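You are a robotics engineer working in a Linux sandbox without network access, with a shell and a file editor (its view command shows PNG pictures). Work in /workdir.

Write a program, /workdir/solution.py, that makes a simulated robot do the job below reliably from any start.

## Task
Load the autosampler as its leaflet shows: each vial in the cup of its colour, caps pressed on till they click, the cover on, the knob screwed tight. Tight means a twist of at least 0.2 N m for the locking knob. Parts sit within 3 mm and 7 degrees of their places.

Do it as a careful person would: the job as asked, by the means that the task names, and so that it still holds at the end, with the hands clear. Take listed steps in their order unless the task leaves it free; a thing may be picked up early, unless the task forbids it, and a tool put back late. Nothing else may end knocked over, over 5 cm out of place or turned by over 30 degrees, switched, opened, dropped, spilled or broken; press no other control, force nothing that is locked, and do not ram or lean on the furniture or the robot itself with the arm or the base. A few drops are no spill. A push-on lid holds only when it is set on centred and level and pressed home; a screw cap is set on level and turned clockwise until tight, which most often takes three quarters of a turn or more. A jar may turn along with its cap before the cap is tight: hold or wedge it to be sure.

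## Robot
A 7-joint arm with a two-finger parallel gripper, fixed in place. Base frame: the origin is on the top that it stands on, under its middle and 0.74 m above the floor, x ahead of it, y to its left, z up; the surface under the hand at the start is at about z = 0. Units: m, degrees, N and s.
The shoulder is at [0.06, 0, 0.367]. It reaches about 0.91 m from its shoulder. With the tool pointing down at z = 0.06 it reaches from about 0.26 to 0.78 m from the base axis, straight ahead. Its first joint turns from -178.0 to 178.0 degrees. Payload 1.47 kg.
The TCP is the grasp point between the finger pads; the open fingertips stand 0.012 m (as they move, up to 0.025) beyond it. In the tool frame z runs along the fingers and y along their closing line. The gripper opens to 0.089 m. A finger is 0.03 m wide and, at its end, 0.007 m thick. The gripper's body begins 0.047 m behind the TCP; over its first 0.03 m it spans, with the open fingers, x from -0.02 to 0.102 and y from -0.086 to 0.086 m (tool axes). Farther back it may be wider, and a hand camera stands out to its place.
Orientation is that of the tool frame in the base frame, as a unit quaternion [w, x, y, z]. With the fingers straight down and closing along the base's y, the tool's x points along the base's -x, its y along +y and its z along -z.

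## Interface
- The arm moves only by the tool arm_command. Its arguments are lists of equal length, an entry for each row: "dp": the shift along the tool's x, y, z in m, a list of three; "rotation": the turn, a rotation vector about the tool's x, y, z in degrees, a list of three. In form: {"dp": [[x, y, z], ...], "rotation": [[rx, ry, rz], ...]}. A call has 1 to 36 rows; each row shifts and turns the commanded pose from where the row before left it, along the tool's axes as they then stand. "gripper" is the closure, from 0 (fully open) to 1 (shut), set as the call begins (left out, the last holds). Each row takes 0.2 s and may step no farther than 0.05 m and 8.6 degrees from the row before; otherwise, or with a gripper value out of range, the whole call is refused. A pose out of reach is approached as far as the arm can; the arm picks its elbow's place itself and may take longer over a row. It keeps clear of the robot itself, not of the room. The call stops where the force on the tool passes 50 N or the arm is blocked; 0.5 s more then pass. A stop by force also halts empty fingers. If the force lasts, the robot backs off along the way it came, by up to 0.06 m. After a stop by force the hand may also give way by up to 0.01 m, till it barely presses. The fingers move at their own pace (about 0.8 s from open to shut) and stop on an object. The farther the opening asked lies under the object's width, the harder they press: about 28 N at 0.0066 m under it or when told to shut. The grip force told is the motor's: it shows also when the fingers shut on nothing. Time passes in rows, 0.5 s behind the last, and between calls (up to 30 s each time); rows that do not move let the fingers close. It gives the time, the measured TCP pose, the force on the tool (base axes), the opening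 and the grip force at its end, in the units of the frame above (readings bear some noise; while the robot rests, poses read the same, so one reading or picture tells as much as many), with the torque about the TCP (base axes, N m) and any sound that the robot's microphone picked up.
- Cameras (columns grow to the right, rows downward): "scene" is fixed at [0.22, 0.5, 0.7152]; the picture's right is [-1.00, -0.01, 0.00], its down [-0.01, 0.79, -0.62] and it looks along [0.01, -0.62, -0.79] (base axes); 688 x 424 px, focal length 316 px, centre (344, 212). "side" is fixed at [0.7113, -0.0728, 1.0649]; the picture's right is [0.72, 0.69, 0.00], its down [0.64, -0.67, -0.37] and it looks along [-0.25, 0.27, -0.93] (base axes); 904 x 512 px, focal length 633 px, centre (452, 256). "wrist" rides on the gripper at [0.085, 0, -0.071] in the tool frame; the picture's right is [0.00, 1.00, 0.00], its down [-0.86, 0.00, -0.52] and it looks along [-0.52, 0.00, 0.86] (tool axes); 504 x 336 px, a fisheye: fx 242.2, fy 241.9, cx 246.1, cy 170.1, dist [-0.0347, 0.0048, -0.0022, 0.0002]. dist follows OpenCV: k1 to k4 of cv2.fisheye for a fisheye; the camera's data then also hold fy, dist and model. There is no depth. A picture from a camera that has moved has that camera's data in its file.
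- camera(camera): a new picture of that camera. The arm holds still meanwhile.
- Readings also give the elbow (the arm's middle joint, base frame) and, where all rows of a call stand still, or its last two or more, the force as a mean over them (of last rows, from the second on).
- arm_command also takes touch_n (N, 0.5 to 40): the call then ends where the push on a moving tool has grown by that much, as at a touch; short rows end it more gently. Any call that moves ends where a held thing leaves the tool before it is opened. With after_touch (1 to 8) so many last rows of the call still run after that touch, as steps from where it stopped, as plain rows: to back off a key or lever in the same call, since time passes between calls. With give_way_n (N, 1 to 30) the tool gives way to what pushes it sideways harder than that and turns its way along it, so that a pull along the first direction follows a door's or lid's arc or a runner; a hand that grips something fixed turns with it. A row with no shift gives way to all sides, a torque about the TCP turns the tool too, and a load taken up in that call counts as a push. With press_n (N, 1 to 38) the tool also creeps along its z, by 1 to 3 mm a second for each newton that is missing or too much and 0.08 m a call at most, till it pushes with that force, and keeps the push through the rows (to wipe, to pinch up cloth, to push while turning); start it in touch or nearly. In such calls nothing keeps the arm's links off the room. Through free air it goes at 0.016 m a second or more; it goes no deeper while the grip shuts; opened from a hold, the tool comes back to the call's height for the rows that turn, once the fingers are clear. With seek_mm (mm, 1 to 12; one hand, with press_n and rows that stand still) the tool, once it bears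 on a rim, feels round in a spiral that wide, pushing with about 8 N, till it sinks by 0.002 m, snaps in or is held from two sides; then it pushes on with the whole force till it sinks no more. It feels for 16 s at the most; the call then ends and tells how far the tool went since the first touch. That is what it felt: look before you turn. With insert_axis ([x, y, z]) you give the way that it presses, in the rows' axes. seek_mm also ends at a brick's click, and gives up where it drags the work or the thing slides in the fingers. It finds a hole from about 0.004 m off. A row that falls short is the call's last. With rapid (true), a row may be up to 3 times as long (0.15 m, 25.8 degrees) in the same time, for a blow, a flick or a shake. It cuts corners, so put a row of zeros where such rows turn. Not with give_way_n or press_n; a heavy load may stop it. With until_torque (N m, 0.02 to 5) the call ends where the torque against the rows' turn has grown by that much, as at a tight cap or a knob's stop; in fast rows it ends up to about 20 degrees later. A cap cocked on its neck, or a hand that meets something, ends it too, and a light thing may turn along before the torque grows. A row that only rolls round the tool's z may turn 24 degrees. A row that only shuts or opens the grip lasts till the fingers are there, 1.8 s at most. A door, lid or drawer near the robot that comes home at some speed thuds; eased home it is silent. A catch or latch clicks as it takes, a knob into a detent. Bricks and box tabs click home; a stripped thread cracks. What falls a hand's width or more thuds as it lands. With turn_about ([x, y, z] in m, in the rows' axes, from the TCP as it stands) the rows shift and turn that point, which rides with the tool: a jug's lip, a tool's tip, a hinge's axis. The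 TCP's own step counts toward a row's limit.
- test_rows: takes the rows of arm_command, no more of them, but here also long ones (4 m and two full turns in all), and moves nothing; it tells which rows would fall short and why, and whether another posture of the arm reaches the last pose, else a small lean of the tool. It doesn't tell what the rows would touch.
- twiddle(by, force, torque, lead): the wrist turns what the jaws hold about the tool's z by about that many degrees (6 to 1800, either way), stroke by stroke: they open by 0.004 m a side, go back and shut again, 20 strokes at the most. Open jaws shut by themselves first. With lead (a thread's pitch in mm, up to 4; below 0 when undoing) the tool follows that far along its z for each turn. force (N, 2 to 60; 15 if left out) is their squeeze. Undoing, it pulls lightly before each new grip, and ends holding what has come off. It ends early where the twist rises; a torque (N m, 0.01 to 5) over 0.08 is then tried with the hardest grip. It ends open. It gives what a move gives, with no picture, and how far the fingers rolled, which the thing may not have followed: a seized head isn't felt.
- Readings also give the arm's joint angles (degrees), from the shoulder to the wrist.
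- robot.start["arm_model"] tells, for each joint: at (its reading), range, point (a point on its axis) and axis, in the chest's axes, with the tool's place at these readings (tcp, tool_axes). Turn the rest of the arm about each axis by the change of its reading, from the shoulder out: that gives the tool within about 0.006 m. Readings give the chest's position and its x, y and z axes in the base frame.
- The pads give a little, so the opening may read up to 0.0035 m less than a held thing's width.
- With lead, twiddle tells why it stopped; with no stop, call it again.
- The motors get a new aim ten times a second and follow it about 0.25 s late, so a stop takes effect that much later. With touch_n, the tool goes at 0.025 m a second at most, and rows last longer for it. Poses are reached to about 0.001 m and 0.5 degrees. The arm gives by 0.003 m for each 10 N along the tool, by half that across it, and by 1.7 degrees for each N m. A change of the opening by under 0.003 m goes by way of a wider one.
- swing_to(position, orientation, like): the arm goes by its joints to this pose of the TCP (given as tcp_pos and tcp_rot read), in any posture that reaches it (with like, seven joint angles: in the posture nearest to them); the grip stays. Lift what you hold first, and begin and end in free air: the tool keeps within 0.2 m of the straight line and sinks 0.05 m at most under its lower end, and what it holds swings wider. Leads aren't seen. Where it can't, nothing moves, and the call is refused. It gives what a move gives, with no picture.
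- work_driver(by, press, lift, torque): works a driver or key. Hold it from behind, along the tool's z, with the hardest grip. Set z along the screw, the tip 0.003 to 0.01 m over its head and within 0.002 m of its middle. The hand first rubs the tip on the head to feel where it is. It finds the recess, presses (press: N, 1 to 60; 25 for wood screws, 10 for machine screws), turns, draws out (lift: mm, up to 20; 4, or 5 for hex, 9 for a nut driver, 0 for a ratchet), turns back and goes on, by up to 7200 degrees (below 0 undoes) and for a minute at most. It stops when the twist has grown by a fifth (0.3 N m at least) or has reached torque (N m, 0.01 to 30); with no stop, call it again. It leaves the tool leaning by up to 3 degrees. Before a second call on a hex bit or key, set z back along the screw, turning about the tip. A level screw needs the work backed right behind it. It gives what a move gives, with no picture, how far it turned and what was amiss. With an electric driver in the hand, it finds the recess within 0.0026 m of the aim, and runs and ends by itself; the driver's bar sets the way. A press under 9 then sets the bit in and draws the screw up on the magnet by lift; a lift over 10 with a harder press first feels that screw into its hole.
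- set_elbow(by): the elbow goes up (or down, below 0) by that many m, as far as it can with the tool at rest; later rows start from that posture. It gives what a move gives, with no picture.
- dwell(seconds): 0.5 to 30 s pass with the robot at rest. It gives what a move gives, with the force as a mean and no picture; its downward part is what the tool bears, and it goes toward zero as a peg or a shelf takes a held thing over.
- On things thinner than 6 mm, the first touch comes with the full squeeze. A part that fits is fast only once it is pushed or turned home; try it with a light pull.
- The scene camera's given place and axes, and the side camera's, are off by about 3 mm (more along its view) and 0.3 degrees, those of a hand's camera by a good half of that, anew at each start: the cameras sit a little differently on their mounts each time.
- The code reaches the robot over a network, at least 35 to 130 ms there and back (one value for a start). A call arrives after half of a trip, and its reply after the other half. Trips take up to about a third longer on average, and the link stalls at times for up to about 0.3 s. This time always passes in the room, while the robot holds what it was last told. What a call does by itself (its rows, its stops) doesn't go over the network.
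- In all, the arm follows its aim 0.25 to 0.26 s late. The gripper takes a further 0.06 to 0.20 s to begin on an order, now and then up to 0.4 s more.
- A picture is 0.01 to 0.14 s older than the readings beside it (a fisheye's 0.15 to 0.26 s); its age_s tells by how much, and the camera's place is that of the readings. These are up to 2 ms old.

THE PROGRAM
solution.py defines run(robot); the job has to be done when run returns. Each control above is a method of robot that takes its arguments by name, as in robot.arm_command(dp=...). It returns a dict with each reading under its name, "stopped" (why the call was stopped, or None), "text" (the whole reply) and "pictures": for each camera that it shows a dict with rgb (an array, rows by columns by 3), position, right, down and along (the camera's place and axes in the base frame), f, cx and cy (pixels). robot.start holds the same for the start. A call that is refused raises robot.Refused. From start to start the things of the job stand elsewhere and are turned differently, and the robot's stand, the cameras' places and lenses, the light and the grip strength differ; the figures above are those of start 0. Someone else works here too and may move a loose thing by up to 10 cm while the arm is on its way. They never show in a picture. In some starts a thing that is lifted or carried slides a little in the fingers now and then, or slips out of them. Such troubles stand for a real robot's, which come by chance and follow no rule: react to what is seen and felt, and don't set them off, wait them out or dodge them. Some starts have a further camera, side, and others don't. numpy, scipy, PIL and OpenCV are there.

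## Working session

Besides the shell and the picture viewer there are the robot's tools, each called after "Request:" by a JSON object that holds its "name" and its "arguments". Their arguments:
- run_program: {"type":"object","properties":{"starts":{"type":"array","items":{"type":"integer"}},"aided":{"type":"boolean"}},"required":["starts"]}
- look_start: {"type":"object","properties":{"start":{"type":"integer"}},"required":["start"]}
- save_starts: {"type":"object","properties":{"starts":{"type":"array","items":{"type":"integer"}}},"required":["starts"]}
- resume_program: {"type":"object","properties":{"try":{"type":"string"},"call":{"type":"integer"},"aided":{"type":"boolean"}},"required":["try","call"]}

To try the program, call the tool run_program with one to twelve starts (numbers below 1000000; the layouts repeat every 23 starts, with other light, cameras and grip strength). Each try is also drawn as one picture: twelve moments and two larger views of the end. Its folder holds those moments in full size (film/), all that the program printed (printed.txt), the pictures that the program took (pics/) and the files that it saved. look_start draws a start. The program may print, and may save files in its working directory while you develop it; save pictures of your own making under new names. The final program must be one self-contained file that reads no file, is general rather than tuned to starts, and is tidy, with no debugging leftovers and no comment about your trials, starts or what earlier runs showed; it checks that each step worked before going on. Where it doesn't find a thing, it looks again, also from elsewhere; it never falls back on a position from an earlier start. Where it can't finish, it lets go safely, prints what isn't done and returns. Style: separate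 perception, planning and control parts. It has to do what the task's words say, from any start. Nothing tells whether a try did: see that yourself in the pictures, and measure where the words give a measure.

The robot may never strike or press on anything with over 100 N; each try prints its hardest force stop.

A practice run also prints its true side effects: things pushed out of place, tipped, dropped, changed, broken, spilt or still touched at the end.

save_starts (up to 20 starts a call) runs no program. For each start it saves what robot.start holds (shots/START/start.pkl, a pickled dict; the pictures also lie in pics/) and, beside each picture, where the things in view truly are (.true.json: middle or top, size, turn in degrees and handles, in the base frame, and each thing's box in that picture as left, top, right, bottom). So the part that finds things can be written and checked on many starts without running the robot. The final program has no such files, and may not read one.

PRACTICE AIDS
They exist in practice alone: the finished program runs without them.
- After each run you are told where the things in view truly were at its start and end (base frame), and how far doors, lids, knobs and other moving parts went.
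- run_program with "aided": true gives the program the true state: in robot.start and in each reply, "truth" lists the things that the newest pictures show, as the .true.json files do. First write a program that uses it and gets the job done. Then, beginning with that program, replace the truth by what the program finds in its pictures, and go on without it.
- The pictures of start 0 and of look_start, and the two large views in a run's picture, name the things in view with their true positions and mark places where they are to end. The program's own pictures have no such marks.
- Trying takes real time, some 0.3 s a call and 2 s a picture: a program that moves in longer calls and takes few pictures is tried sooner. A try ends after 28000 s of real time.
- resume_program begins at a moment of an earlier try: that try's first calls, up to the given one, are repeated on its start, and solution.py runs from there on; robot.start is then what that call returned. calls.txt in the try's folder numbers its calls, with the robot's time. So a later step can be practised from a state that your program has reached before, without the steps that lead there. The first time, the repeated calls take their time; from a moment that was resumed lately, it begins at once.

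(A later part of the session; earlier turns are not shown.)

```bash
cd /workdir && cat dev/p4*.py dev/p5*.py
```

```text
# =============================================================================
# Planning
# =============================================================================

SHOULDER = np.array([0.06, 0.0, 0.0])
ROLL_LIMIT = 150.0
NIMBLE_RADIUS = 0.42
HOVER = 0.07
RELEASE = 0.010  # how much wider than a part the fingers open to leave it
EVERY_YAW = np.arange(0.0, 360.0, 7.5)
EVERY_TILT = spread(45.0, 7.5)
RIGHTING_TILT = 52.0  # from here the hand can pitch a part by a right angle before its camera meets the floor


@dataclass
class Grip:
    """A part in the fingers: its pose in the tool frame, and its width between the pads."""
    part: Part
    held: np.ndarray
    width: float


def tool_pose(position, yaw, tilt=0.0):
    """Fingers down, the camera's side toward yaw, the tips tilted toward that side."""
    return frame(position, turn(z=yaw) @ np.diag([1.0, -1.0, -1.0]) @ turn(y=tilt))


def yaw_of(tool):
    return wrap(bearing(tool[:2, 1]) + 90.0)


def tilt_of(tool):
    return float(np.degrees(np.arctan2(tool[2, 0], -tool[2, 2])))


def azimuth(position):
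    return bearing(position[:3] - SHOULDER)


def roll_of(tool):
    """The tool's yaw from the arm's own direction, which the last joint has to give."""
    return wrap(yaw_of(tool) - azimuth(tool[:3, 3]))


def raised(tool, rise):
    return shifted(tool, rise * UP)


def backed_off(tool, distance):
    return tool @ frame([0.0, 0.0, -distance])


def approach(tool):
    """Poses on the way along the fingers to a grasp, the grasp itself first."""
    return [backed_off(tool, distance) for distance in (0.0, 0.015, 0.035, HOVER)]


def at_height(tool, height):
    return raised(tool, height - tool[2, 3])


def paced(poses, first=0.004, last=0.004, longest=0.035):
    """Rows along a line of poses: short near its ends, where the arm has to be exact, and long between."""
    lengths = [max(np.linalg.norm((b - a)[:3, 3]), 0.005 * np.linalg.norm(rotation_between(a, b)), 1e-9)
               for a, b in zip(poses, poses[1:])]
    marks, stops = np.r_[0.0, np.cumsum(lengths)], [0.0]
    while stops[-1] < marks[-1]:
        stops.append(stops[-1] + min(first + 0.3 * stops[-1], last + 0.25 * (marks[-1] - stops[-1]), longest))
    path = []
    for stop in np.array(stops[1:]) * marks[-1] / stops[-1]:
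        k = min(np.searchsorted(marks, stop) - 1, len(lengths) - 1)
        path.append(between(poses[k], poses[k + 1], (stop - marks[k]) / lengths[k]))
    return path


def sweep(start, goal, height, slope, pull):
    """Poses round the arm's first axis, rolling the way that its last joint allows.

    They climb to a height at a slope, and are pulled toward the radius at which the arm is most nimble.
    """
    ends = np.array([(level_distance(tool[:3, 3], SHOULDER), azimuth(tool[:3, 3]), tool[2, 3],
                      roll_of(tool), tilt_of(tool)) for tool in (start, goal)])
    change = ends[1] - ends[0]
    length = np.hypot(change[0], np.radians(change[1]) * ends[:, 0].mean())
    count = int(np.ceil(max(length / 0.025, np.hypot(change[1] + change[3], change[4]) / 15.0, 2 + 24 * pull)))
    shares = np.arange(1, count) / count
    stops = ends[0] + shares[:, None] * change
    ramps = np.minimum(ends[0, 2] + slope * length * shares, ends[1, 2] + slope * length * (1 - shares))
    stops[:, 2] = np.maximum(stops[:, 2], np.minimum(ramps, height))
    stops[:, 0] += pull * np.minimum(1.0, 2.0 * np.sin(np.pi * shares)) * (NIMBLE_RADIUS - stops[:, 0])
    return [start] + [tool_pose(SHOULDER + radius * heading(way) + z * UP, way + roll, tilt)
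                      for radius, way, z, roll, tilt in stops] + [goal]


class Kinematics:
    """The arm's joints, solved for many poses at once in the posture with the elbow up."""

    def __init__(self, start):
        model = start["arm_model"]
        chest = frame(start["chest position"], np.array(start["chest axes"]).T)
        self.zero, self.limits = np.radians(model["at"]), np.radians(model["range"])
        self.points = apply(chest, model["point"])
        self.axes = unit(np.array(model["axis"]) @ chest[:3, :3].T)
        self.tool = chest @ frame(model["tcp"], np.array(model["tool_axes"]).T)

    def forward(self, angles):
        pose = np.tile(np.eye(4), (len(angles), 1, 1))
        points, axes = [], []
        for point, axis, change in zip(self.points, self.axes, (angles - self.zero).T):
            points.append(pose[:, :3, :3] @ point + pose[:, :3, 3])
            axes.append(pose[:, :3, :3] @ axis)
            joint = np.tile(np.eye(4), (len(angles), 1, 1))
            joint[:, :3, :3] = Rotation.from_rotvec(np.outer(change, axis)).as_matrix()
            joint[:, :3, 3] = point - joint[:, :3, :3] @ point
            pose = pose @ joint
        return pose @ self.tool, np.stack(points, 1), np.stack(axes, 1)

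    def solve(self, tools):
        """Joint angles for each pose, and how far they keep from their limits (below 0: out of reach)."""
        angles = np.radians([(azimuth(t[:3, 3]), 25, 0, 110, 0, 45, -roll_of(t)) for t in tools])
        tools = np.array(tools)
        calm = np.tile(0.02 * np.eye(1, 7, 2), (len(tools), 1, 1))
        for _ in range(25):
            reached, points, axes = self.forward(angles)
            spin = Rotation.from_matrix(tools[:, :3, :3] @ reached[:, :3, :3].transpose(0, 2, 1)).as_rotvec()
            error = np.hstack([tools[:, :3, 3] - reached[:, :3, 3], 0.3 * spin, -0.02 * angles[:, 2:3]])
            motion = np.concatenate([np.cross(axes, reached[:, None, :3, 3] - points), 0.3 * axes], 2)
            slopes = np.concatenate([motion.transpose(0, 2, 1), calm], 1)
            back = slopes.transpose(0, 2, 1)
            step = np.linalg.solve(back @ slopes + 2e-5 * np.eye(7), back @ error[..., None])[..., 0]
            angles = np.clip(angles + np.clip(step, -0.3, 0.3), *self.limits.T)
        angles, limits = np.degrees(angles), np.degrees(self.limits)
        margin = np.minimum(angles - limits[:, 0], limits[:, 1] - angles)
        margin[:, 3] = np.minimum(margin[:, 3], angles[:, 3] - 35.0)
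        margin[:, [4, 6]] -= 15.0
        return angles, np.where(np.linalg.norm(error[:, :6], axis=1) < 0.002, margin.min(1), -1.0)


@functools.lru_cache
def hand_points(gap):
    """Points over the surface of the hand and the wrist."""
    clouds = []
    wrist = np.array([[(-0.05, -0.05, -0.30), (0.05, 0.05, -0.17)]])
    for low, high in np.concatenate([hand_boxes(gap), wrist]):
        step = 0.006 if high[2] > -0.03 else 0.011 if high[2] > -0.07 else 0.025
        points = grid(*(np.linspace(a, b, int(np.ceil((b - a) / step)) + 1) for a, b in zip(low, high)))
        clouds.append(points[box_distance(points, low, high) > -1e-6])
    return np.concatenate(clouds)


def shape_points(shape):
    """Points over the side of each of a shape's cylinders."""
    return np.array([(x, y, z) + radius * heading(angle) for x, y, radius, bottom, top in shape.solids
                     for z in np.linspace(bottom, top, 4) for angle in np.arange(0, 360, 0.4 / radius)])


class Surroundings:
    """What the hand has to keep clear of: the fixtures and the given (shape, pose) pairs."""

    def __init__(self, station, things):
        self.station, self.to_station = station, inverse(station)
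        self.things = [(shape, pose[:3, 3], inverse(pose)) for shape, pose in things]
        self.to_leaflet = inverse(station @ frame([0.0, LEAFLET_FOOT, 0.0], turn(x=-LEAFLET_LEAN)))

    def over_floor(self, points):
        """Height of the lowest point over the bench, the tray or its lip."""
        x, y, z = apply(self.to_station, points).T
        beyond = np.maximum.reduce([TRAY[0] - x, x - TRAY[1], TRAY[2] - y, y - TRAY[3]])
        floor = np.select([beyond > 0.002, beyond > -TRAY_LIP_WIDTH - 0.002], [0.0, TRAY_LIP], TRAY_FLOOR)
        return float((z - floor).min())

    def floor_is_clear(self, points):
        return self.over_floor(points) > 0.0008

    def clearance(self, points):
        """Distance from the points to the nearest fixture or thing."""
        local = apply(self.to_station, points)
        half = HOUSING_HALF
        gaps = [box_distance(local, (-half, -half, -1.0), (half, half, HOUSING_TOP)),
                solid_distance(local, (0, 0, 0.050, 0.0, PLATTER_TOP)),
                solid_distance(local, (0, 0, 0.006, 0.0, SPINDLE_TOP)),
                WALL_Y - local[:, 1] - 0.01,
                box_distance(apply(self.to_leaflet, points), (LEAFLET_X[0], 0.0, -0.1),
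                             (LEAFLET_X[1], 0.2, LEAFLET_LENGTH)) - 0.006,
                box_distance(points, *STAND.boxes[0]) - 0.003,
                solid_distance(points, STAND.solids[0])]
        gaps += [solid_distance(points, column) - 0.015 for column in STAND.solids[1:]]
        low, high = points.min(0), points.max(0)
        for shape, position, to_shape in self.things:
            if box_distance(position, low, high) < shape.radius + shape.height + 0.02:
                near = apply(to_shape, points[np.linalg.norm(points - position, axis=1) < shape.radius + 0.09])
                gaps += [solid_distance(near, solid) for solid in shape.solids if len(near)]
        return float(min(gap.min() for gap in gaps))

    def hand_clearance(self, tools, gap):
        """The least clearance of the hand over these poses; below 0 if it would touch the floor."""
        points = np.concatenate([apply(tool, hand_points(round(gap, 3))) for tool in tools])
        return self.clearance(points) if self.floor_is_clear(points) else -1.0


def best_pose(kinematics, options, judge):
    """The best of some (cost, tool poses) options that the arm reaches, or None. The judge adds a cost."""
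    options = [(cost + sum(0.04 * abs(roll_of(tool)) for tool in tools), tools) for cost, tools in options
               if all(abs(roll_of(tool)) <= ROLL_LIMIT for tool in tools)]
    options.sort(key=lambda option: option[0])
    best = (np.inf, None)
    for first in range(0, len(options), 50):
        batch = [option for option in options[first:first + 50] if option[0] < best[0]]
        if not batch:
            break
        margins = kinematics.solve([tool for _, tools in batch for tool in tools])[1]
        for (cost, tools), margin in zip(batch, margins.reshape(len(batch), -1).min(1)):
            cost += 2.0 * max(0.0, 12.0 - margin)
            if margin > 2.0 and cost < best[0]:
                best = min(best, (cost + judge(tools), tools), key=lambda option: option[0])
    return best[1]


def crowding(clearance, least=0.002, ample=0.007):
    """The cost of a narrow clearance."""
    return np.inf if clearance < least else 60.0 * max(0.0, ample - clearance) / (ample - least)


def plan_look(kinematics, surroundings, target, distance, roll=0.0, tilt=0.0):
    """A pose, near this roll and tilt, whose picture has the target in its free upper part."""
    options = []
    for own_roll, own_tilt, stretch in grid(spread(ROLL_LIMIT, 15.0), np.arange(-30, 51, 10), [1.0, 1.25, 1.5]):
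        tool = tool_pose((0, 0, 0), azimuth(target) + own_roll, own_tilt)
        in_tool = CAMERA_MOUNT[:3, 3] + distance * stretch * (turn(y=-19.0) @ UP)
        tool = shifted(tool, target - tool[:3, :3] @ in_tool)
        options.append((0.3 * abs(own_roll - roll) + abs(own_tilt - tilt) + 80 * (stretch - 1), [tool]))
    found = best_pose(kinematics, options, lambda tools: crowding(
        surroundings.hand_clearance([tools[0], raised(tools[0], 0.06)], FULL_GAP), 0.015, 0.022))
    return found and found[0]


def plan_travel(kinematics, surroundings, start, goal, body):
    """Rows up, across and down that keep the body's points clear, as low as may be; None if there are none."""
    def cloud(tools):
        return np.concatenate([apply(tool, body) for tool in tools])

    def slack(tools):
        points = cloud(tools)
        return min(surroundings.over_floor(points) - 0.06, surroundings.clearance(points), 0.022)

    def way_out(tool):
        """The nearest free pose straight above, or else back along the fingers."""
        lines = [[leave(tool, distance) for distance in np.arange(0.0, 0.2, 0.015)] for leave in (raised, backed_off)]
        lines = [line[:1 + np.argmax([round(slack([pose]), 3) for pose in line])] for line in lines]
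        return max(lines, key=lambda line: min(round(surroundings.clearance(cloud(line[1:] or line)), 3), 0.004))[-1]

    ends = [way_out(start), way_out(goal)]
    for pull, height, slope in itertools.product((0.0, 1.0), (0.0, 0.18, 0.23, 0.29, 0.36), (1.0, 5.0)):
        across = sweep(*ends, height, slope, pull)
        if slack(across) > slack(ends) - 0.004 and kinematics.solve(across[2:-1] + across[-1:])[1].min() > -0.5:
            return (paced([start, ends[0]], last=0.012) + paced(across, 0.012, 0.008)
                    + paced([ends[1], goal], first=0.008))
    return None


def waiting_pose(toward, height):
    """A pose in free air, toward a point, that the arm reaches with ease."""
    return tool_pose(SHOULDER + NIMBLE_RADIUS * heading(azimuth(toward)) + height * UP, azimuth(toward))


def plan_route(kinematics, surroundings, start, goal, body):
    """Rows to a goal: straight there, or else by way of a pose in front of the station."""
    path = plan_travel(kinematics, surroundings, start, goal, body)
    for height in (0.24, 0.33):
        if path is None:
            stop = waiting_pose(surroundings.station[:3, 3], height)
            legs = [plan_travel(kinematics, surroundings, *ends, body) for ends in ((start, stop), (stop, goal))]
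            path = legs[0] + legs[1] if all(legs) else None
    return path


def grip_width(part, tool):
    """How wide a part is between the pads: across it, or from end to end."""
    return part.shape.height if abs(part.pose[:3, 2] @ tool[:3, 1]) > 0.7 else GRIP_WIDTH[part.kind]


def grasp_pose(part, yaw, tilt, inset=None, lift=0.0):
    """The tool pose that closes on a part.

    The fingertips' lowest corner stands at the grip's height plus a lift, and an inset beyond the part's middle.
    """
    if inset is None:
        insets = (0.016, 0.008, 0.0035, 0.002) if part.colour else (0.016, 0.013, 0.006, 0.004)
        inset = np.interp(abs(tilt), (0.0, 7.5, 27.0, RIGHTING_TILT), insets)
    side = 1.0 if tilt >= 0.0 else -1.0
    rise = part.shape.radius if part.lean == 90.0 else part.shape.height / 2
    height = lift + (GRIP_HEIGHT[part.kind] if part.lean == 0.0 else LOWEST_GRIP)
    tool = tool_pose(part.middle + (height - rise) * UP - side * inset * heading(yaw), yaw, tilt)
    return tool @ frame([side * PAD_HALF_WIDTH, 0.0, -fingertip(grip_width(part, tool))])


def plain_grasps(part, yaws, tilts):
    """(cost, tool pose) pairs; an upright hand is the cheapest."""
    return [(1.5 * abs(tilt) + 70.0 * (tilt != 0.0), grasp_pose(part, yaw, tilt)) for yaw, tilt in grid(yaws, tilts)]


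def edge_grasps(part, yaws):
    """(cost, tool pose) pairs that use only an edge of the pads, for a part that lies close to something."""
    widest = part.shape.radius + 0.001 if part.lean == 90.0 else part.shape.solids[0][4]
    grasps = []
    for yaw, tilt, inset, lift in grid(yaws, EVERY_TILT, (0.003, 0.010, 0.016, 0.022, 0.028), (0.0, 0.004)):
        bite = widest - LOWEST_GRIP - lift - inset * np.tan(np.radians(abs(tilt)))
        if bite > 0.0025 and inset < 0.029 * np.cos(np.radians(tilt)):
            grasps.append((abs(tilt) + 2e4 * max(0.0, 0.008 - bite), grasp_pose(part, yaw, tilt, inset, lift)))
    return grasps


def grasp_choices(part):
    """Lists of grasps, the handiest first, each with the lean that the part is then to be set down in.

    None stands for straight to its seat. One that is upside down is righted by way of its side.
    """
    yaws, near_yaws = EVERY_YAW, EVERY_YAW
    if part.lean == 90.0:
        yaws = bearing(-part.pose[:3, 2]) + np.arange(0.0, 360.0, 90.0)
        near_yaws = grid(yaws, spread(15.0, 7.5)).sum(1)
        yield plain_grasps(part, yaws[:1], [RIGHTING_TILT]), 0.0
    elif part.lean == 180.0:
        yield plain_grasps(part, yaws, [RIGHTING_TILT]), 90.0
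    elif part.colour:
        yield plain_grasps(part, yaws, [0.0]), None
    else:
        yield plain_grasps(part, bearing(part.pose[:3, 0]) + HUB_FLATS, spread(30.0, 7.5)), None
    yield plain_grasps(part, yaws, EVERY_TILT), part.lean
    yield edge_grasps(part, near_yaws), part.lean


def best_gap(surroundings, tool, part):
    """The opening that keeps the fingers clearest on their way down, and its clearance."""
    width = grip_width(part, tool)
    if not surroundings.floor_is_clear(apply(tool, hand_points(round(width, 3)))):
        return width, -1.0
    gaps = width + np.array([0.017, 0.011, 0.007])
    clearances = [surroundings.hand_clearance(approach(tool), gap) for gap in gaps]
    return gaps[np.argmax(clearances)], max(clearances)


def plan_grasp(kinematics, surroundings, part, seat):
    """A grasp and its lean, as in grasp_choices; None if there is none.

    The carousel and the cover are not turned in the hand, so their grasp has to reach the seat as well.
    """
    def judge(tools):
        cost = crowding(best_gap(surroundings, tools[0], part)[1])
        return cost + (crowding(surroundings.hand_clearance(tools[2:], 0.05), 0.003) if tools[2:] else 0.0)

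    for grasps, lean in grasp_choices(part):
        options = [(cost, [tool, backed_off(tool, HOVER)]) for cost, tool in grasps]
        if lean is None and not part.colour:
            for _, tools in options:
                home = seat @ inverse(part.pose) @ tools[0]
                tools += [home, raised(home, ENTRY[part.kind] - HOME[part.kind] + 0.03)]
        found = best_pose(kinematics, options, judge)
        if found:
            return found[0], lean
    return None


def plan_release(kinematics, surroundings, width, options, least=0.002):
    """The best of some lists of tool poses to let go of a part, which is done in the first pose."""
    found = best_pose(kinematics, [(0.0, tools) for tools in options], lambda tools: crowding(
        surroundings.hand_clearance(tools, width + RELEASE), least))
    return found and found[0]


def free_spots(station, parts, part, reach, count=8):
    """Level spots, about so far from the shoulder, where there is room to set a part down; the handiest first."""
    local = grid(np.arange(-0.42, 0.43, 0.02), np.arange(-0.34, 0.11, 0.02), [0.0])
    x, y, _ = local.T
    from_lip = abs(np.maximum.reduce([TRAY[0] - x, x - TRAY[1], TRAY[2] - y, y - TRAY[3]]))
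    spots = apply(station, local)
    spots[:, 2] = floor_under(station, spots)
    room = np.min([np.maximum(abs(x), abs(y)) - HOUSING_HALF - 0.02, LEAFLET_FOOT - 0.03 - y]
                  + [np.linalg.norm((spots - other.middle)[:, :2], axis=1) - other.shape.radius for other in parts], 0)
    room, radius = room - part.shape.radius, np.linalg.norm((spots - SHOULDER)[:, :2], axis=1)
    cost = (np.linalg.norm(spots - part.middle, axis=1) + 4.0 * np.maximum(0.06 - room, 0.0)
            + 4.0 * np.maximum(abs(radius - reach) - 0.11, 0.0))
    cost[(from_lip < part.shape.radius + 0.025) | (room < 0.015)] = np.inf
    chosen = []
    while len(chosen) < count and np.isfinite(cost.min()):
        chosen.append(spots[cost.argmin()])
        cost[np.linalg.norm(spots - chosen[-1], axis=1) < 0.06] = np.inf
    return chosen


def plan_set_down(kinematics, surroundings, grip, spot, lean):
    """The tool pose that leaves a held part on a spot, such that the next grasp can right it or take it level."""
    part, body, options = grip.part, hand_points(round(grip.width, 3)), []
    for yaw, spin in grid(EVERY_YAW[::2], [0.0, 180.0] if lean == 90.0 else [0.0]):
        placed = replace(part, pose=resting(part.shape, spot, lean, yaw) @ frame(rotation=turn(z=spin)))
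        tool = placed.pose @ inverse(grip.held)
        drop = max(0.0, spot[2] + 0.0015 - apply(tool, body)[:, 2].min())
        if drop < 0.016:
            again = grasp_pose(placed, yaw + 180.0 if lean == 90.0 else yaw_of(tool), RIGHTING_TILT if lean else 0.0)
            options.append([raised(tool, drop), raised(tool, HOVER)] + approach(again))
    return plan_release(kinematics, surroundings, grip.width, options, 0.005)


# =============================================================================
# Control
# =============================================================================

class Trouble(Exception):
    """A step did not go as planned; the job looks again and decides what to do."""


class Hopeless(Exception):
    """Trying again will not help."""


class Arm:
    """Moves the tool to poses in the base frame and takes pictures.

    Rows count from the commanded pose. The measured one scatters round a point
    near it, the aim, which is tracked with a small Kalman filter.
    """

    def __init__(self, robot):
        self.robot = robot
        self.kinematics = Kinematics(robot.start)
        self.mount_error = np.eye(4)
        self.reading_error = np.zeros(3)
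        self.reading = robot.start
        self.aim, self.doubt = self.pose, 1.0
        self.sounds = []

    @property
    def pose(self):
        w, x, y, z = self.reading["tcp_rot"]
        return frame(np.array(self.reading["tcp_pos"]) + self.reading_error,
                     Rotation.from_quat([x, y, z, w]).as_matrix())

    @property
    def gap(self):
        return self.reading["finger_gap"]

    def call(self, name, **arguments):
        try:
            reply = getattr(self.robot, name)(**arguments)
        except self.robot.Refused as refusal:
            raise Trouble(f"the robot refused: {refusal}") from None
        if reply.get("heard"):
            self.sounds.append(str(reply["heard"]))
        if "finger_gap" in reply:
            self.reading = reply
        return reply

    def heard(self, sound):
        return any(sound in heard for heard in self.sounds)

    def look(self):
        view = View(self.call("camera", camera="wrist")["pictures"]["wrist"], self.gap, self.mount_error)
        self.reading_error = view.tool[:3, 3] - self.reading["tcp_pos"]
        return view

    def follow(self, path, rest=2, **options):
        """Run rows through the poses of a path, then rest. Tells why it was stopped, if it was."""
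        poses = [self.aim] + path
        rows = [np.r_[(inverse(a) @ b)[:3, 3], rotation_between(a, b)] for a, b in zip(poses, path)]
        rows = np.array(rows + [np.zeros(6)] * rest)
        for first in range(0, len(rows), 36):
            part = rows[first:first + 36]
            self.call("arm_command", dp=part[:, :3].tolist(), rotation=part[:, 3:].tolist(), **options)
            if self.reading["stopped"]:
                break
        stopped, self.aim = self.reading["stopped"], poses[-1]
        if stopped and "row's line" in self.reading["text"]:
            way = unit(poses[-1][:3, 3] - poses[len(path) // 2][:3, 3])
            self.aim = shifted(self.aim, way * (way @ (self.pose - self.aim)[:3, 3]))
            self.correct_aim(0.03)
        elif stopped or "press_n" in options or not self.is_at(self.aim, 0.005):
            self.aim, self.doubt = self.pose, 2.0
        elif path:
            self.correct_aim(np.abs(rows[:, :3]).sum())
        return stopped

    def correct_aim(self, travel):
        """Draw the aim toward the measured pose: the farther the tool has come, the more."""
        doubt = min(self.doubt + travel / 0.03, 4.0)
        self.doubt = doubt / (1.0 + doubt)
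        self.aim = between(self.aim, self.pose, self.doubt)

    def is_at(self, goal, tolerance):
        return (np.linalg.norm(self.pose[:3, 3] - goal[:3, 3]) < tolerance
                and np.linalg.norm(rotation_between(self.pose, goal)) < 500 * tolerance)

    def move(self, goal):
        return self.follow(paced([self.aim, goal]))

    def lower(self, goal, force, row=0.005):
        """Move gently to a goal, or until a touch. Short rows keep the force from overshooting."""
        self.follow(paced([self.aim, goal], 0.003, 0.002, row), touch_n=force)

    def press(self, force, rows=4, **options):
        return self.follow([], rest=rows, press_n=force, **options)

    def set_gap(self, gap):
        self.follow([], rest=1, gripper=float(np.clip(1.0 - gap / FULL_GAP, 0.0, 1.0)))

    def swing(self, goal):
        """Go up, and by the joints to a high goal in the posture with the elbow up."""
        self.move(at_height(self.aim, max(self.aim[2, 3], 0.3)))
        x, y, z, w = Rotation.from_matrix(goal[:3, :3]).as_quat().tolist()
        self.call("swing_to", position=(goal[:3, 3] - self.reading_error).tolist(), orientation=[w, x, y, z],
                  like=self.kinematics.solve([goal])[0][0].tolist())
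        self.aim = goal if self.is_at(goal, 0.003) else self.pose

    def raise_elbow(self):
        """Rolling the tool draws the elbow sideways; bring it back up where the plans expect it."""
        if 40.0 < abs(self.reading["joint angles"][2]) < 140.0:
            self.call("set_elbow", by=0.2)

    def twiddle(self, **options):
        self.call("twiddle", **options)
        self.aim = self.pose
        return self.reading["stopped"]
```

```bash
cd /workdir && cat dev/p6*.py
```

```text
# =============================================================================
# The job
# =============================================================================

# Looks at the spindle as (distance, roll, tilt), and spots to look at in the station's frame.
SPINDLE_LOOKS = ((0.30, 0, 0), (0.21, -130, 10), (0.21, -45, -15), (0.21, 45, 15), (0.21, 130, -10))
BENCH_SPOTS = ((-0.3, 0.0), (-0.27, -0.25), (0.0, -0.25), (0.27, -0.25), (0.36, 0.02))
OUTER_SPOTS = ((-0.45, 0.15), (-0.45, -0.2), (-0.25, -0.4), (0.0, 0.08), (0.25, -0.4), (0.45, -0.2), (0.45, 0.15))
# Searches for a lost part: looks as (roll, tilt) round its place, then (spots, roll, least match) over the bench.
NEAR_LOOKS = ((-60.0, -10.0), (0.0, -20.0), (60.0, -10.0))
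BENCH_SEARCHES = ((BENCH_SPOTS, 30.0, GOOD_MATCH), (OUTER_SPOTS, 70.0, CLOSE_MATCH), (BENCH_SPOTS, 110.0, FAIR_MATCH))
ATTEMPTS = 10
# How far above home a part may stop and still count as entered.
SLACK = {"carousel": 0.0025, "vial": 0.0025, "cap": 0.0028, "cover": 0.0025, "knob": 0.009}


@dataclass(frozen=True)
class Slot:
    """A place in the finished autosampler."""
    kind: str
    colour: str = ""
    cup: int = -1

    def __str__(self):
        return f"{self.colour} {self.kind}".strip() + (f" at cup {self.cup + 1}" if self.cup >= 0 else "")

    @property
    def label(self):
        return self.kind, self.colour


CAROUSEL_SLOT = Slot("carousel")
SLOTS = ([CAROUSEL_SLOT] + [Slot("vial", colour, k) for k, colour in enumerate(CUP_COLOURS)]
         + [Slot("cap", colour, k) for k, colour in enumerate(CAP_COLOURS)] + [Slot("cover"), Slot("knob", "orange")])


class Job:
    """Knows where things are, and takes the steps of the leaflet one by one."""

    def __init__(self, robot):
        self.arm = Arm(robot)
        self.first_views = [View(picture, self.arm.gap if name == "wrist" else None)
                            for name, picture in robot.start["pictures"].items()]
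        self.station = None
        self.loose, self.fitted = [], {}
        self.grip = None
        self.lost_near = None

    # ---- What is where

    def parts(self, without=None):
        return [part for part in self.loose + list(self.fitted.values()) if part is not without]

    def missing(self, known):
        return list((Counter(KIT) - Counter(part.label for part in known)).elements())

    def surroundings(self):
        return Surroundings(self.station, solids_of(self.parts()))

    def occluders(self, part):
        return fixtures(self.station) + solids_of(self.parts(part), part.middle)

    def seat(self, slot):
        if slot.cup < 0:
            return raised(self.station, HOME[slot.kind])
        return self.fitted[CAROUSEL_SLOT].pose @ frame(CUP_PLACES[slot.cup] + (HOME[slot.kind] - PLATTER_TOP) * UP)

    def lose(self, part, why):
        """Forget where a part is, so that it is looked for anew."""
        self.loose = [other for other in self.loose if other is not part]
        self.grip, self.lost_near = None, on_floor(self.station, part.middle)
        raise Trouble(why)

    # ---- Getting about and looking

    def route(self, goal):
        body = hand_points(round(self.arm.gap, 3))[::3]
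        if self.grip:
            body = np.concatenate([body, apply(self.grip.held, shape_points(self.grip.part.shape))])
        return plan_route(self.arm.kinematics, self.surroundings(), self.arm.aim, goal, body)

    def go(self, goal):
        arm = self.arm
        for fresh_start in (False, True):
            if fresh_start:
                arm.swing(waiting_pose(self.station[:3, 3], 0.33))
            arm.raise_elbow()
            arm.follow(self.route(goal) or [])
            self.check_grip()
            if arm.is_at(goal, 0.008):
                return
        raise Trouble("the arm does not get there")

    def look_at(self, looks):
        """Wrist pictures for some (target, distance, roll, tilt), as far as the arm gets there."""
        views = []
        for look in looks:
            pose = plan_look(self.arm.kinematics, self.surroundings(), *look)
            if pose is not None:
                with contextlib.suppress(Trouble):
                    self.go(pose)
                    views.append(self.arm.look())
        return views

    def bench_looks(self, spots, roll):
        return [(apply(self.station, (x, y, 0.01)), 0.32, (-1) ** (k + turned) * roll)
                for k, (x, y) in enumerate(spots) for turned in (0, 1)]

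    def find_station(self):
        """Find the station, and with it how the camera sits on its mount. Gives the views taken."""
        arm, earlier = self.arm, self.first_views
        for _ in range(3):
            self.station = rough_station(earlier)
            spindle = apply(self.station, 0.06 * UP)
            arm.swing(waiting_pose(spindle, 0.33))
            earlier = earlier + [arm.look()]
            views = self.look_at((spindle, *look) for look in SPINDLE_LOOKS)
            station, score = locate_station(self.station, views) if views else (None, 0.0)
            note("station", round(score, 2))
            if score > CLOSE_MATCH:
                self.station, arm.mount_error = station, inverse(views[0].given) @ views[0].pose
                return views
            earlier += views
        raise Trouble("the drive is nowhere to be seen")

    def survey(self):
        views = self.find_station() + self.look_at(self.bench_looks(BENCH_SPOTS, 60.0))
        self.loose = Search(views, self.station, [], self.station[:3, 3], 0.8).find(KIT, FAIR_MATCH, GOOD_MATCH)
        self.station = calibrate(self.station, self.loose, views)
        self.arm.mount_error = inverse(views[0].given) @ views[0].pose
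        note("survey", [(str(p), round(p.score, 2)) for p in self.loose if p.score < 0.6 or p.lean], self.missing(self.loose))

    def search_near(self, slot):
        """Look round the place where a part was lost. Over the drive, it may have dropped into its slot."""
        near, self.lost_near = self.lost_near, None
        views = self.look_at((near, 0.26, roll, tilt) for roll, tilt in NEAR_LOOKS)
        found = Search(views, self.station, self.parts(), near, 0.2).find(self.missing(self.parts()), GOOD_MATCH)
        self.loose += found
        note("near", [(str(p), round(p.score, 2), p.lean, p.middle) for p in found])
        part = Part(slot.kind, self.seat(slot), colour=slot.colour)
        if not found and level_distance(near, part.middle) < 0.05 and self.sits_in(slot, part):
            self.loose.append(part)
        return views

    def search_bench(self, label, views):
        """Look for a part over the whole bench, and then again from other sides."""
        fitted = list(self.fitted.values())
        for spots, roll, least in BENCH_SEARCHES:
            views = views + self.look_at(self.bench_looks(spots, roll))
            found = Search(views, self.station, fitted, self.station[:3, 3], 0.8).find(self.missing(fitted), least)
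            unseen = self.missing(fitted + found)
            self.loose = found + [part for part in self.loose if part.label in unseen and part.apart_from(found)]
            note("all over", [(str(p), round(p.score, 2), p.lean) for p in found if p.label == label], unseen)
            if any(part.label == label for part in self.loose):
                return
        raise Hopeless("it is nowhere to be seen")

    def find(self, slot):
        """The handiest loose part for a slot."""
        views = [] if self.lost_near is None else self.search_near(slot)
        if not any(part.label == slot.label for part in self.loose):
            self.search_bench(slot.label, views)
        return min((part for part in self.loose if part.label == slot.label),
                   key=lambda part: level_distance(part.middle, self.station[:3, 3]))

    # ---- Picking up and setting down

    def check_grip(self):
        if self.grip and self.arm.gap < 0.005:
            self.grip.part.pose = self.arm.pose @ self.grip.held
            self.lose(self.grip.part, "it slipped out of the fingers")

    def hover_over(self, part, seat):
        """Stand open over a part that is seen from there. Gives a grasp and its lean, as plan_grasp does."""
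        for _ in range(3):
            plan = plan_grasp(self.arm.kinematics, self.surroundings(), part, seat)
            if plan is None:
                self.lose(part, "the fingers cannot get at it")
            tool, lean = plan
            self.arm.set_gap(best_gap(self.surroundings(), tool, part)[0])
            self.go(backed_off(tool, HOVER))
            before, seen = part.pose, confirm(part, self.arm.look(), self.occluders(part))
            if seen is None:
                break
            note("hover", part, before, seen.pose, seen.score)
            part.pose = seen.pose
            if np.linalg.norm(part.pose[:3, 3] - before[:3, 3]) < 0.003:
                return part.pose @ inverse(before) @ tool, lean
        self.lose(part, "it is not where it was")

    def pick(self, part, tool):
        """Close on a part. Tells whether it lies squarely between the pads."""
        arm, opening, width = self.arm, self.arm.gap, grip_width(part, tool)
        arm.move(backed_off(tool, HOVER - 0.025))
        arm.lower(tool, 4.0)
        if arm.is_at(tool, 0.004):
            if not arm.is_at(tool, 0.001):
                arm.lower(tool, 4.0)
            arm.set_gap(0.0)
        if not 0.009 < arm.gap < width + 0.004:
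            arm.set_gap(opening)
            arm.move(backed_off(tool, HOVER))
            self.lose(part, "the fingers did not close on it")
        view = arm.look()
        held, score = check_held(part, view, self.occluders(part))
        note("picked", part, part.pose, view.tool @ held, score)
        self.loose.remove(part)
        self.grip = Grip(part, held, max(width, arm.gap))
        return score > CLOSE_MATCH and -0.003 < arm.gap - width < 0.0009

    def let_go(self):
        """Open, and rise clear of the part. Gives the part, with the pose it was left in."""
        arm, grip, self.grip = self.arm, self.grip, None
        grip.part.pose = arm.pose @ grip.held
        arm.set_gap(grip.width + RELEASE)
        arm.move(raised(arm.aim, 0.045))
        return grip.part

    def set_down(self, lean=None):
        """Put the carried part on a free spot: standing, on its side or upside down; unless told, as it was."""
        arm, part = self.arm, self.grip.part
        lean = part.lean if lean is None else lean
        for spot in free_spots(self.station, self.parts(), part, 0.65 if lean else 0.47):
            tool = plan_set_down(arm.kinematics, self.surroundings(), self.grip, spot, lean)
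            if tool is not None and self.route(raised(tool, 0.025)):
                break
        else:
            raise Hopeless("there is no room to set it down")
        self.go(raised(tool, 0.025))
        arm.lower(raised(tool, -0.003), 2.0, 0.002)
        self.check_grip()
        self.loose.append(self.let_go())
        yaw = bearing(part.pose[:3, 2 if lean == 90.0 else 0])
        part.pose = resting(part.shape, on_floor(self.station, part.middle), lean, yaw)

    def fetch(self, slot):
        """Get a part for a slot into the hand, first standing it up or moving it where that is needed."""
        if self.grip:
            self.set_down()
        part = self.find(slot)
        for _ in range(ATTEMPTS):
            tool, lean = self.hover_over(part, self.seat(slot))
            if self.pick(part, tool) and lean is None:
                return
            self.set_down(lean)
        raise Trouble("it cannot be brought into a good grip")

    # ---- Fitting

    def follow_carousel(self, view, part):
        """The carousel has a little play on its pin; see how it is turned by now."""
        carousel = self.fitted[CAROUSEL_SLOT]
        others = solids_of(self.parts(carousel) + [part]) + fixtures(self.station)
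        carousel.pose = refine(CAROUSEL, carousel.pose, [view], play(0.0002, 0.0002, yaw=0.7), others)

    def follow_slide(self, view):
        """See whether the carried part has slid in the fingers. A small or slanted one needs a new grip then."""
        grip, part = self.grip, self.grip.part
        held = measure_held(part, grip.held, view, self.occluders(part))
        if (abs(self.arm.gap - grip.width) > 0.003 or angle_between(held[:3, 2], grip.held[:3, 2]) > 7.0
                or part.colour and seen_shift(part, grip.held, held) > 0.0025):
            raise Trouble("it has slid in the fingers")
        if not part.colour:
            grip.held = held

    def line_up(self, slot):
        """Bring the carried part just over its seat. Gives the tool's pose for when the part is home."""
        arm, grip = self.arm, self.grip
        rise = ENTRY[slot.kind] - HOME[slot.kind] + 0.008
        tools = [self.seat(slot) @ frame(rotation=turn(z=yaw)) @ inverse(grip.held)
                 for yaw in (EVERY_YAW if slot.colour else [0.0])]
        tool = plan_release(arm.kinematics, self.surroundings(), grip.width, [[t, raised(t, rise)] for t in tools])
        if tool is None:
            raise Trouble("the arm cannot bring it to its seat")
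        spin = inverse(self.seat(slot)) @ tool @ grip.held
        self.go(raised(tool, rise))
        view = arm.look()
        self.check_grip()
        grip.part.pose = view.tool @ grip.held
        self.follow_slide(view)
        if slot.cup >= 0:
            self.follow_carousel(view, grip.part)
        tool = self.seat(slot) @ spin @ inverse(grip.held)
        arm.move(raised(tool, rise - 0.004))
        return tool

    def slide_home(self, slot, tool):
        """Lower the carried part, feeling for the hole if it lands on the rim. Tells whether it got in."""
        def entered():
            return arm.heard("snap") or arm.pose[2, 3] < tool[2, 3] + SLACK[slot.kind]

        arm, row = self.arm, 0.001 if slot.kind == "cap" else 0.0025
        arm.lower(raised(tool, -0.003), 3.0, row)
        if not entered():
            arm.lower(at_height(between(arm.aim, tool, 0.5), tool[2, 3] - 0.003), 6.0, row)
        if not entered():
            arm.press(8.0, rows=3, seek_mm=4.0, insert_axis=(arm.aim[:3, :3].T @ -UP).tolist())
        self.check_grip()
        return entered()

    def click_on(self, tool):
        """Press an entered cap straight down. Tells whether it was heard to snap on."""
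        arm = self.arm
        for force in (8.0, 16.0):
            if not arm.heard("snap"):
                arm.lower(at_height(arm.aim, tool[2, 3] - 0.007), force, 0.001)
        self.check_grip()
        return arm.heard("snap")

    def insert(self, slot):
        arm, tool = self.arm, self.line_up(slot)
        arm.sounds.clear()
        if self.slide_home(slot, tool) and (slot.kind != "cap" or self.click_on(tool)):
            return
        arm.move(raised(tool, ENTRY[slot.kind] - HOME[slot.kind] + 0.004))
        if not arm.heard("snap"):
            raise Trouble("it does not go on")
        # The cap snapped on as the push eased, and has brought its vial up a little.
        arm.lower(raised(tool, -0.003), 3.0, 0.001)

    def tighten(self):
        """Run the knob down its thread until the twist holds, and leave it."""
        arm, knob, self.grip = self.arm, self.grip.part, None
        lowest = HOME["knob"] + GRIP_HEIGHT["knob"] + fingertip(GRIP_WIDTH["knob"]) + 0.003
        for torque in (0.3, 0.3, 0.3, 0.3, 0.24, 0.24):
            arm.move(at_height(arm.aim, max(arm.aim[2, 3], lowest)))
            tight = "torque asked for" in (arm.twiddle(by=1800, torque=torque, lead=1000 * KNOB_PITCH) or "")
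            if tight:
                break
        arm.move(raised(arm.aim, 0.05))
        if not tight:
            self.lose(knob, "it does not get tight")
        return knob

    def sits_in(self, slot, part):
        """Whether the part shows in its seat: from where the hand is, or else from two other sides."""
        part.pose = self.seat(slot)
        for looks in (None, [(part.middle, *look) for look in SPINDLE_LOOKS[2:4]]):
            views = self.look_at(looks) if looks else [self.arm.look()]
            if slot.cup >= 0 and views:
                self.follow_carousel(views[0], part)
                part.pose = self.seat(slot)
            seen = refit(part, part.pose, views, self.occluders(part), 0.002) if views else part
            note("seated", part, part.pose, seen.pose, seen.score)
            if views and seen.score > FAIR_MATCH and level_distance(seen.middle, part.middle) < 0.004:
                return True
        return False

    def fill(self, slot):
        """Fetch a part for a slot, fit it, and see that it is there."""
        self.fetch(slot)
        self.insert(slot)
        part = self.tighten() if slot.kind == "knob" else self.let_go()
        if not self.sits_in(slot, part):
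            self.lose(part, "it did not stay in its place")
        self.fitted[slot] = part
        if slot == CAROUSEL_SLOT:
            views = self.look_at((part.middle, *look) for look in SPINDLE_LOOKS[2:4])
            part.pose = refine(CAROUSEL, part.pose, views, play(0.0005, 0.0005, yaw=2.0))
            note("carousel", part, self.seat(slot), part.pose, match(CAROUSEL, part.pose, views)[0])

    # ---- The whole

    def work(self):
        self.survey()
        for slot in SLOTS:
            for _ in range(ATTEMPTS):
                try:
                    note("SLOT", str(slot))
                    self.fill(slot)
                    break
                except Trouble as trouble:
                    print(f"{slot}: {trouble}")
                    note("TROUBLE", trouble)
            else:
                raise Hopeless("it keeps going wrong")

    def withdraw(self):
        """End with an empty hand, well clear of everything."""
        with contextlib.suppress(Trouble, Hopeless):
            if self.grip:
                self.set_down()
        with contextlib.suppress(Trouble):
            if self.grip:
                self.arm.lower(at_height(self.arm.aim, 0.0), 2.0)
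                self.let_go()
            self.arm.move(raised(self.arm.aim, 0.04))


def run(robot):
    job = Job(robot)
    try:
        job.work()
        print("The autosampler is loaded.")
    except (Trouble, Hopeless) as reason:
        print(f"Stopped, as {reason}. Not done:", ", ".join(str(slot) for slot in SLOTS if slot not in job.fitted))
    job.withdraw()
```

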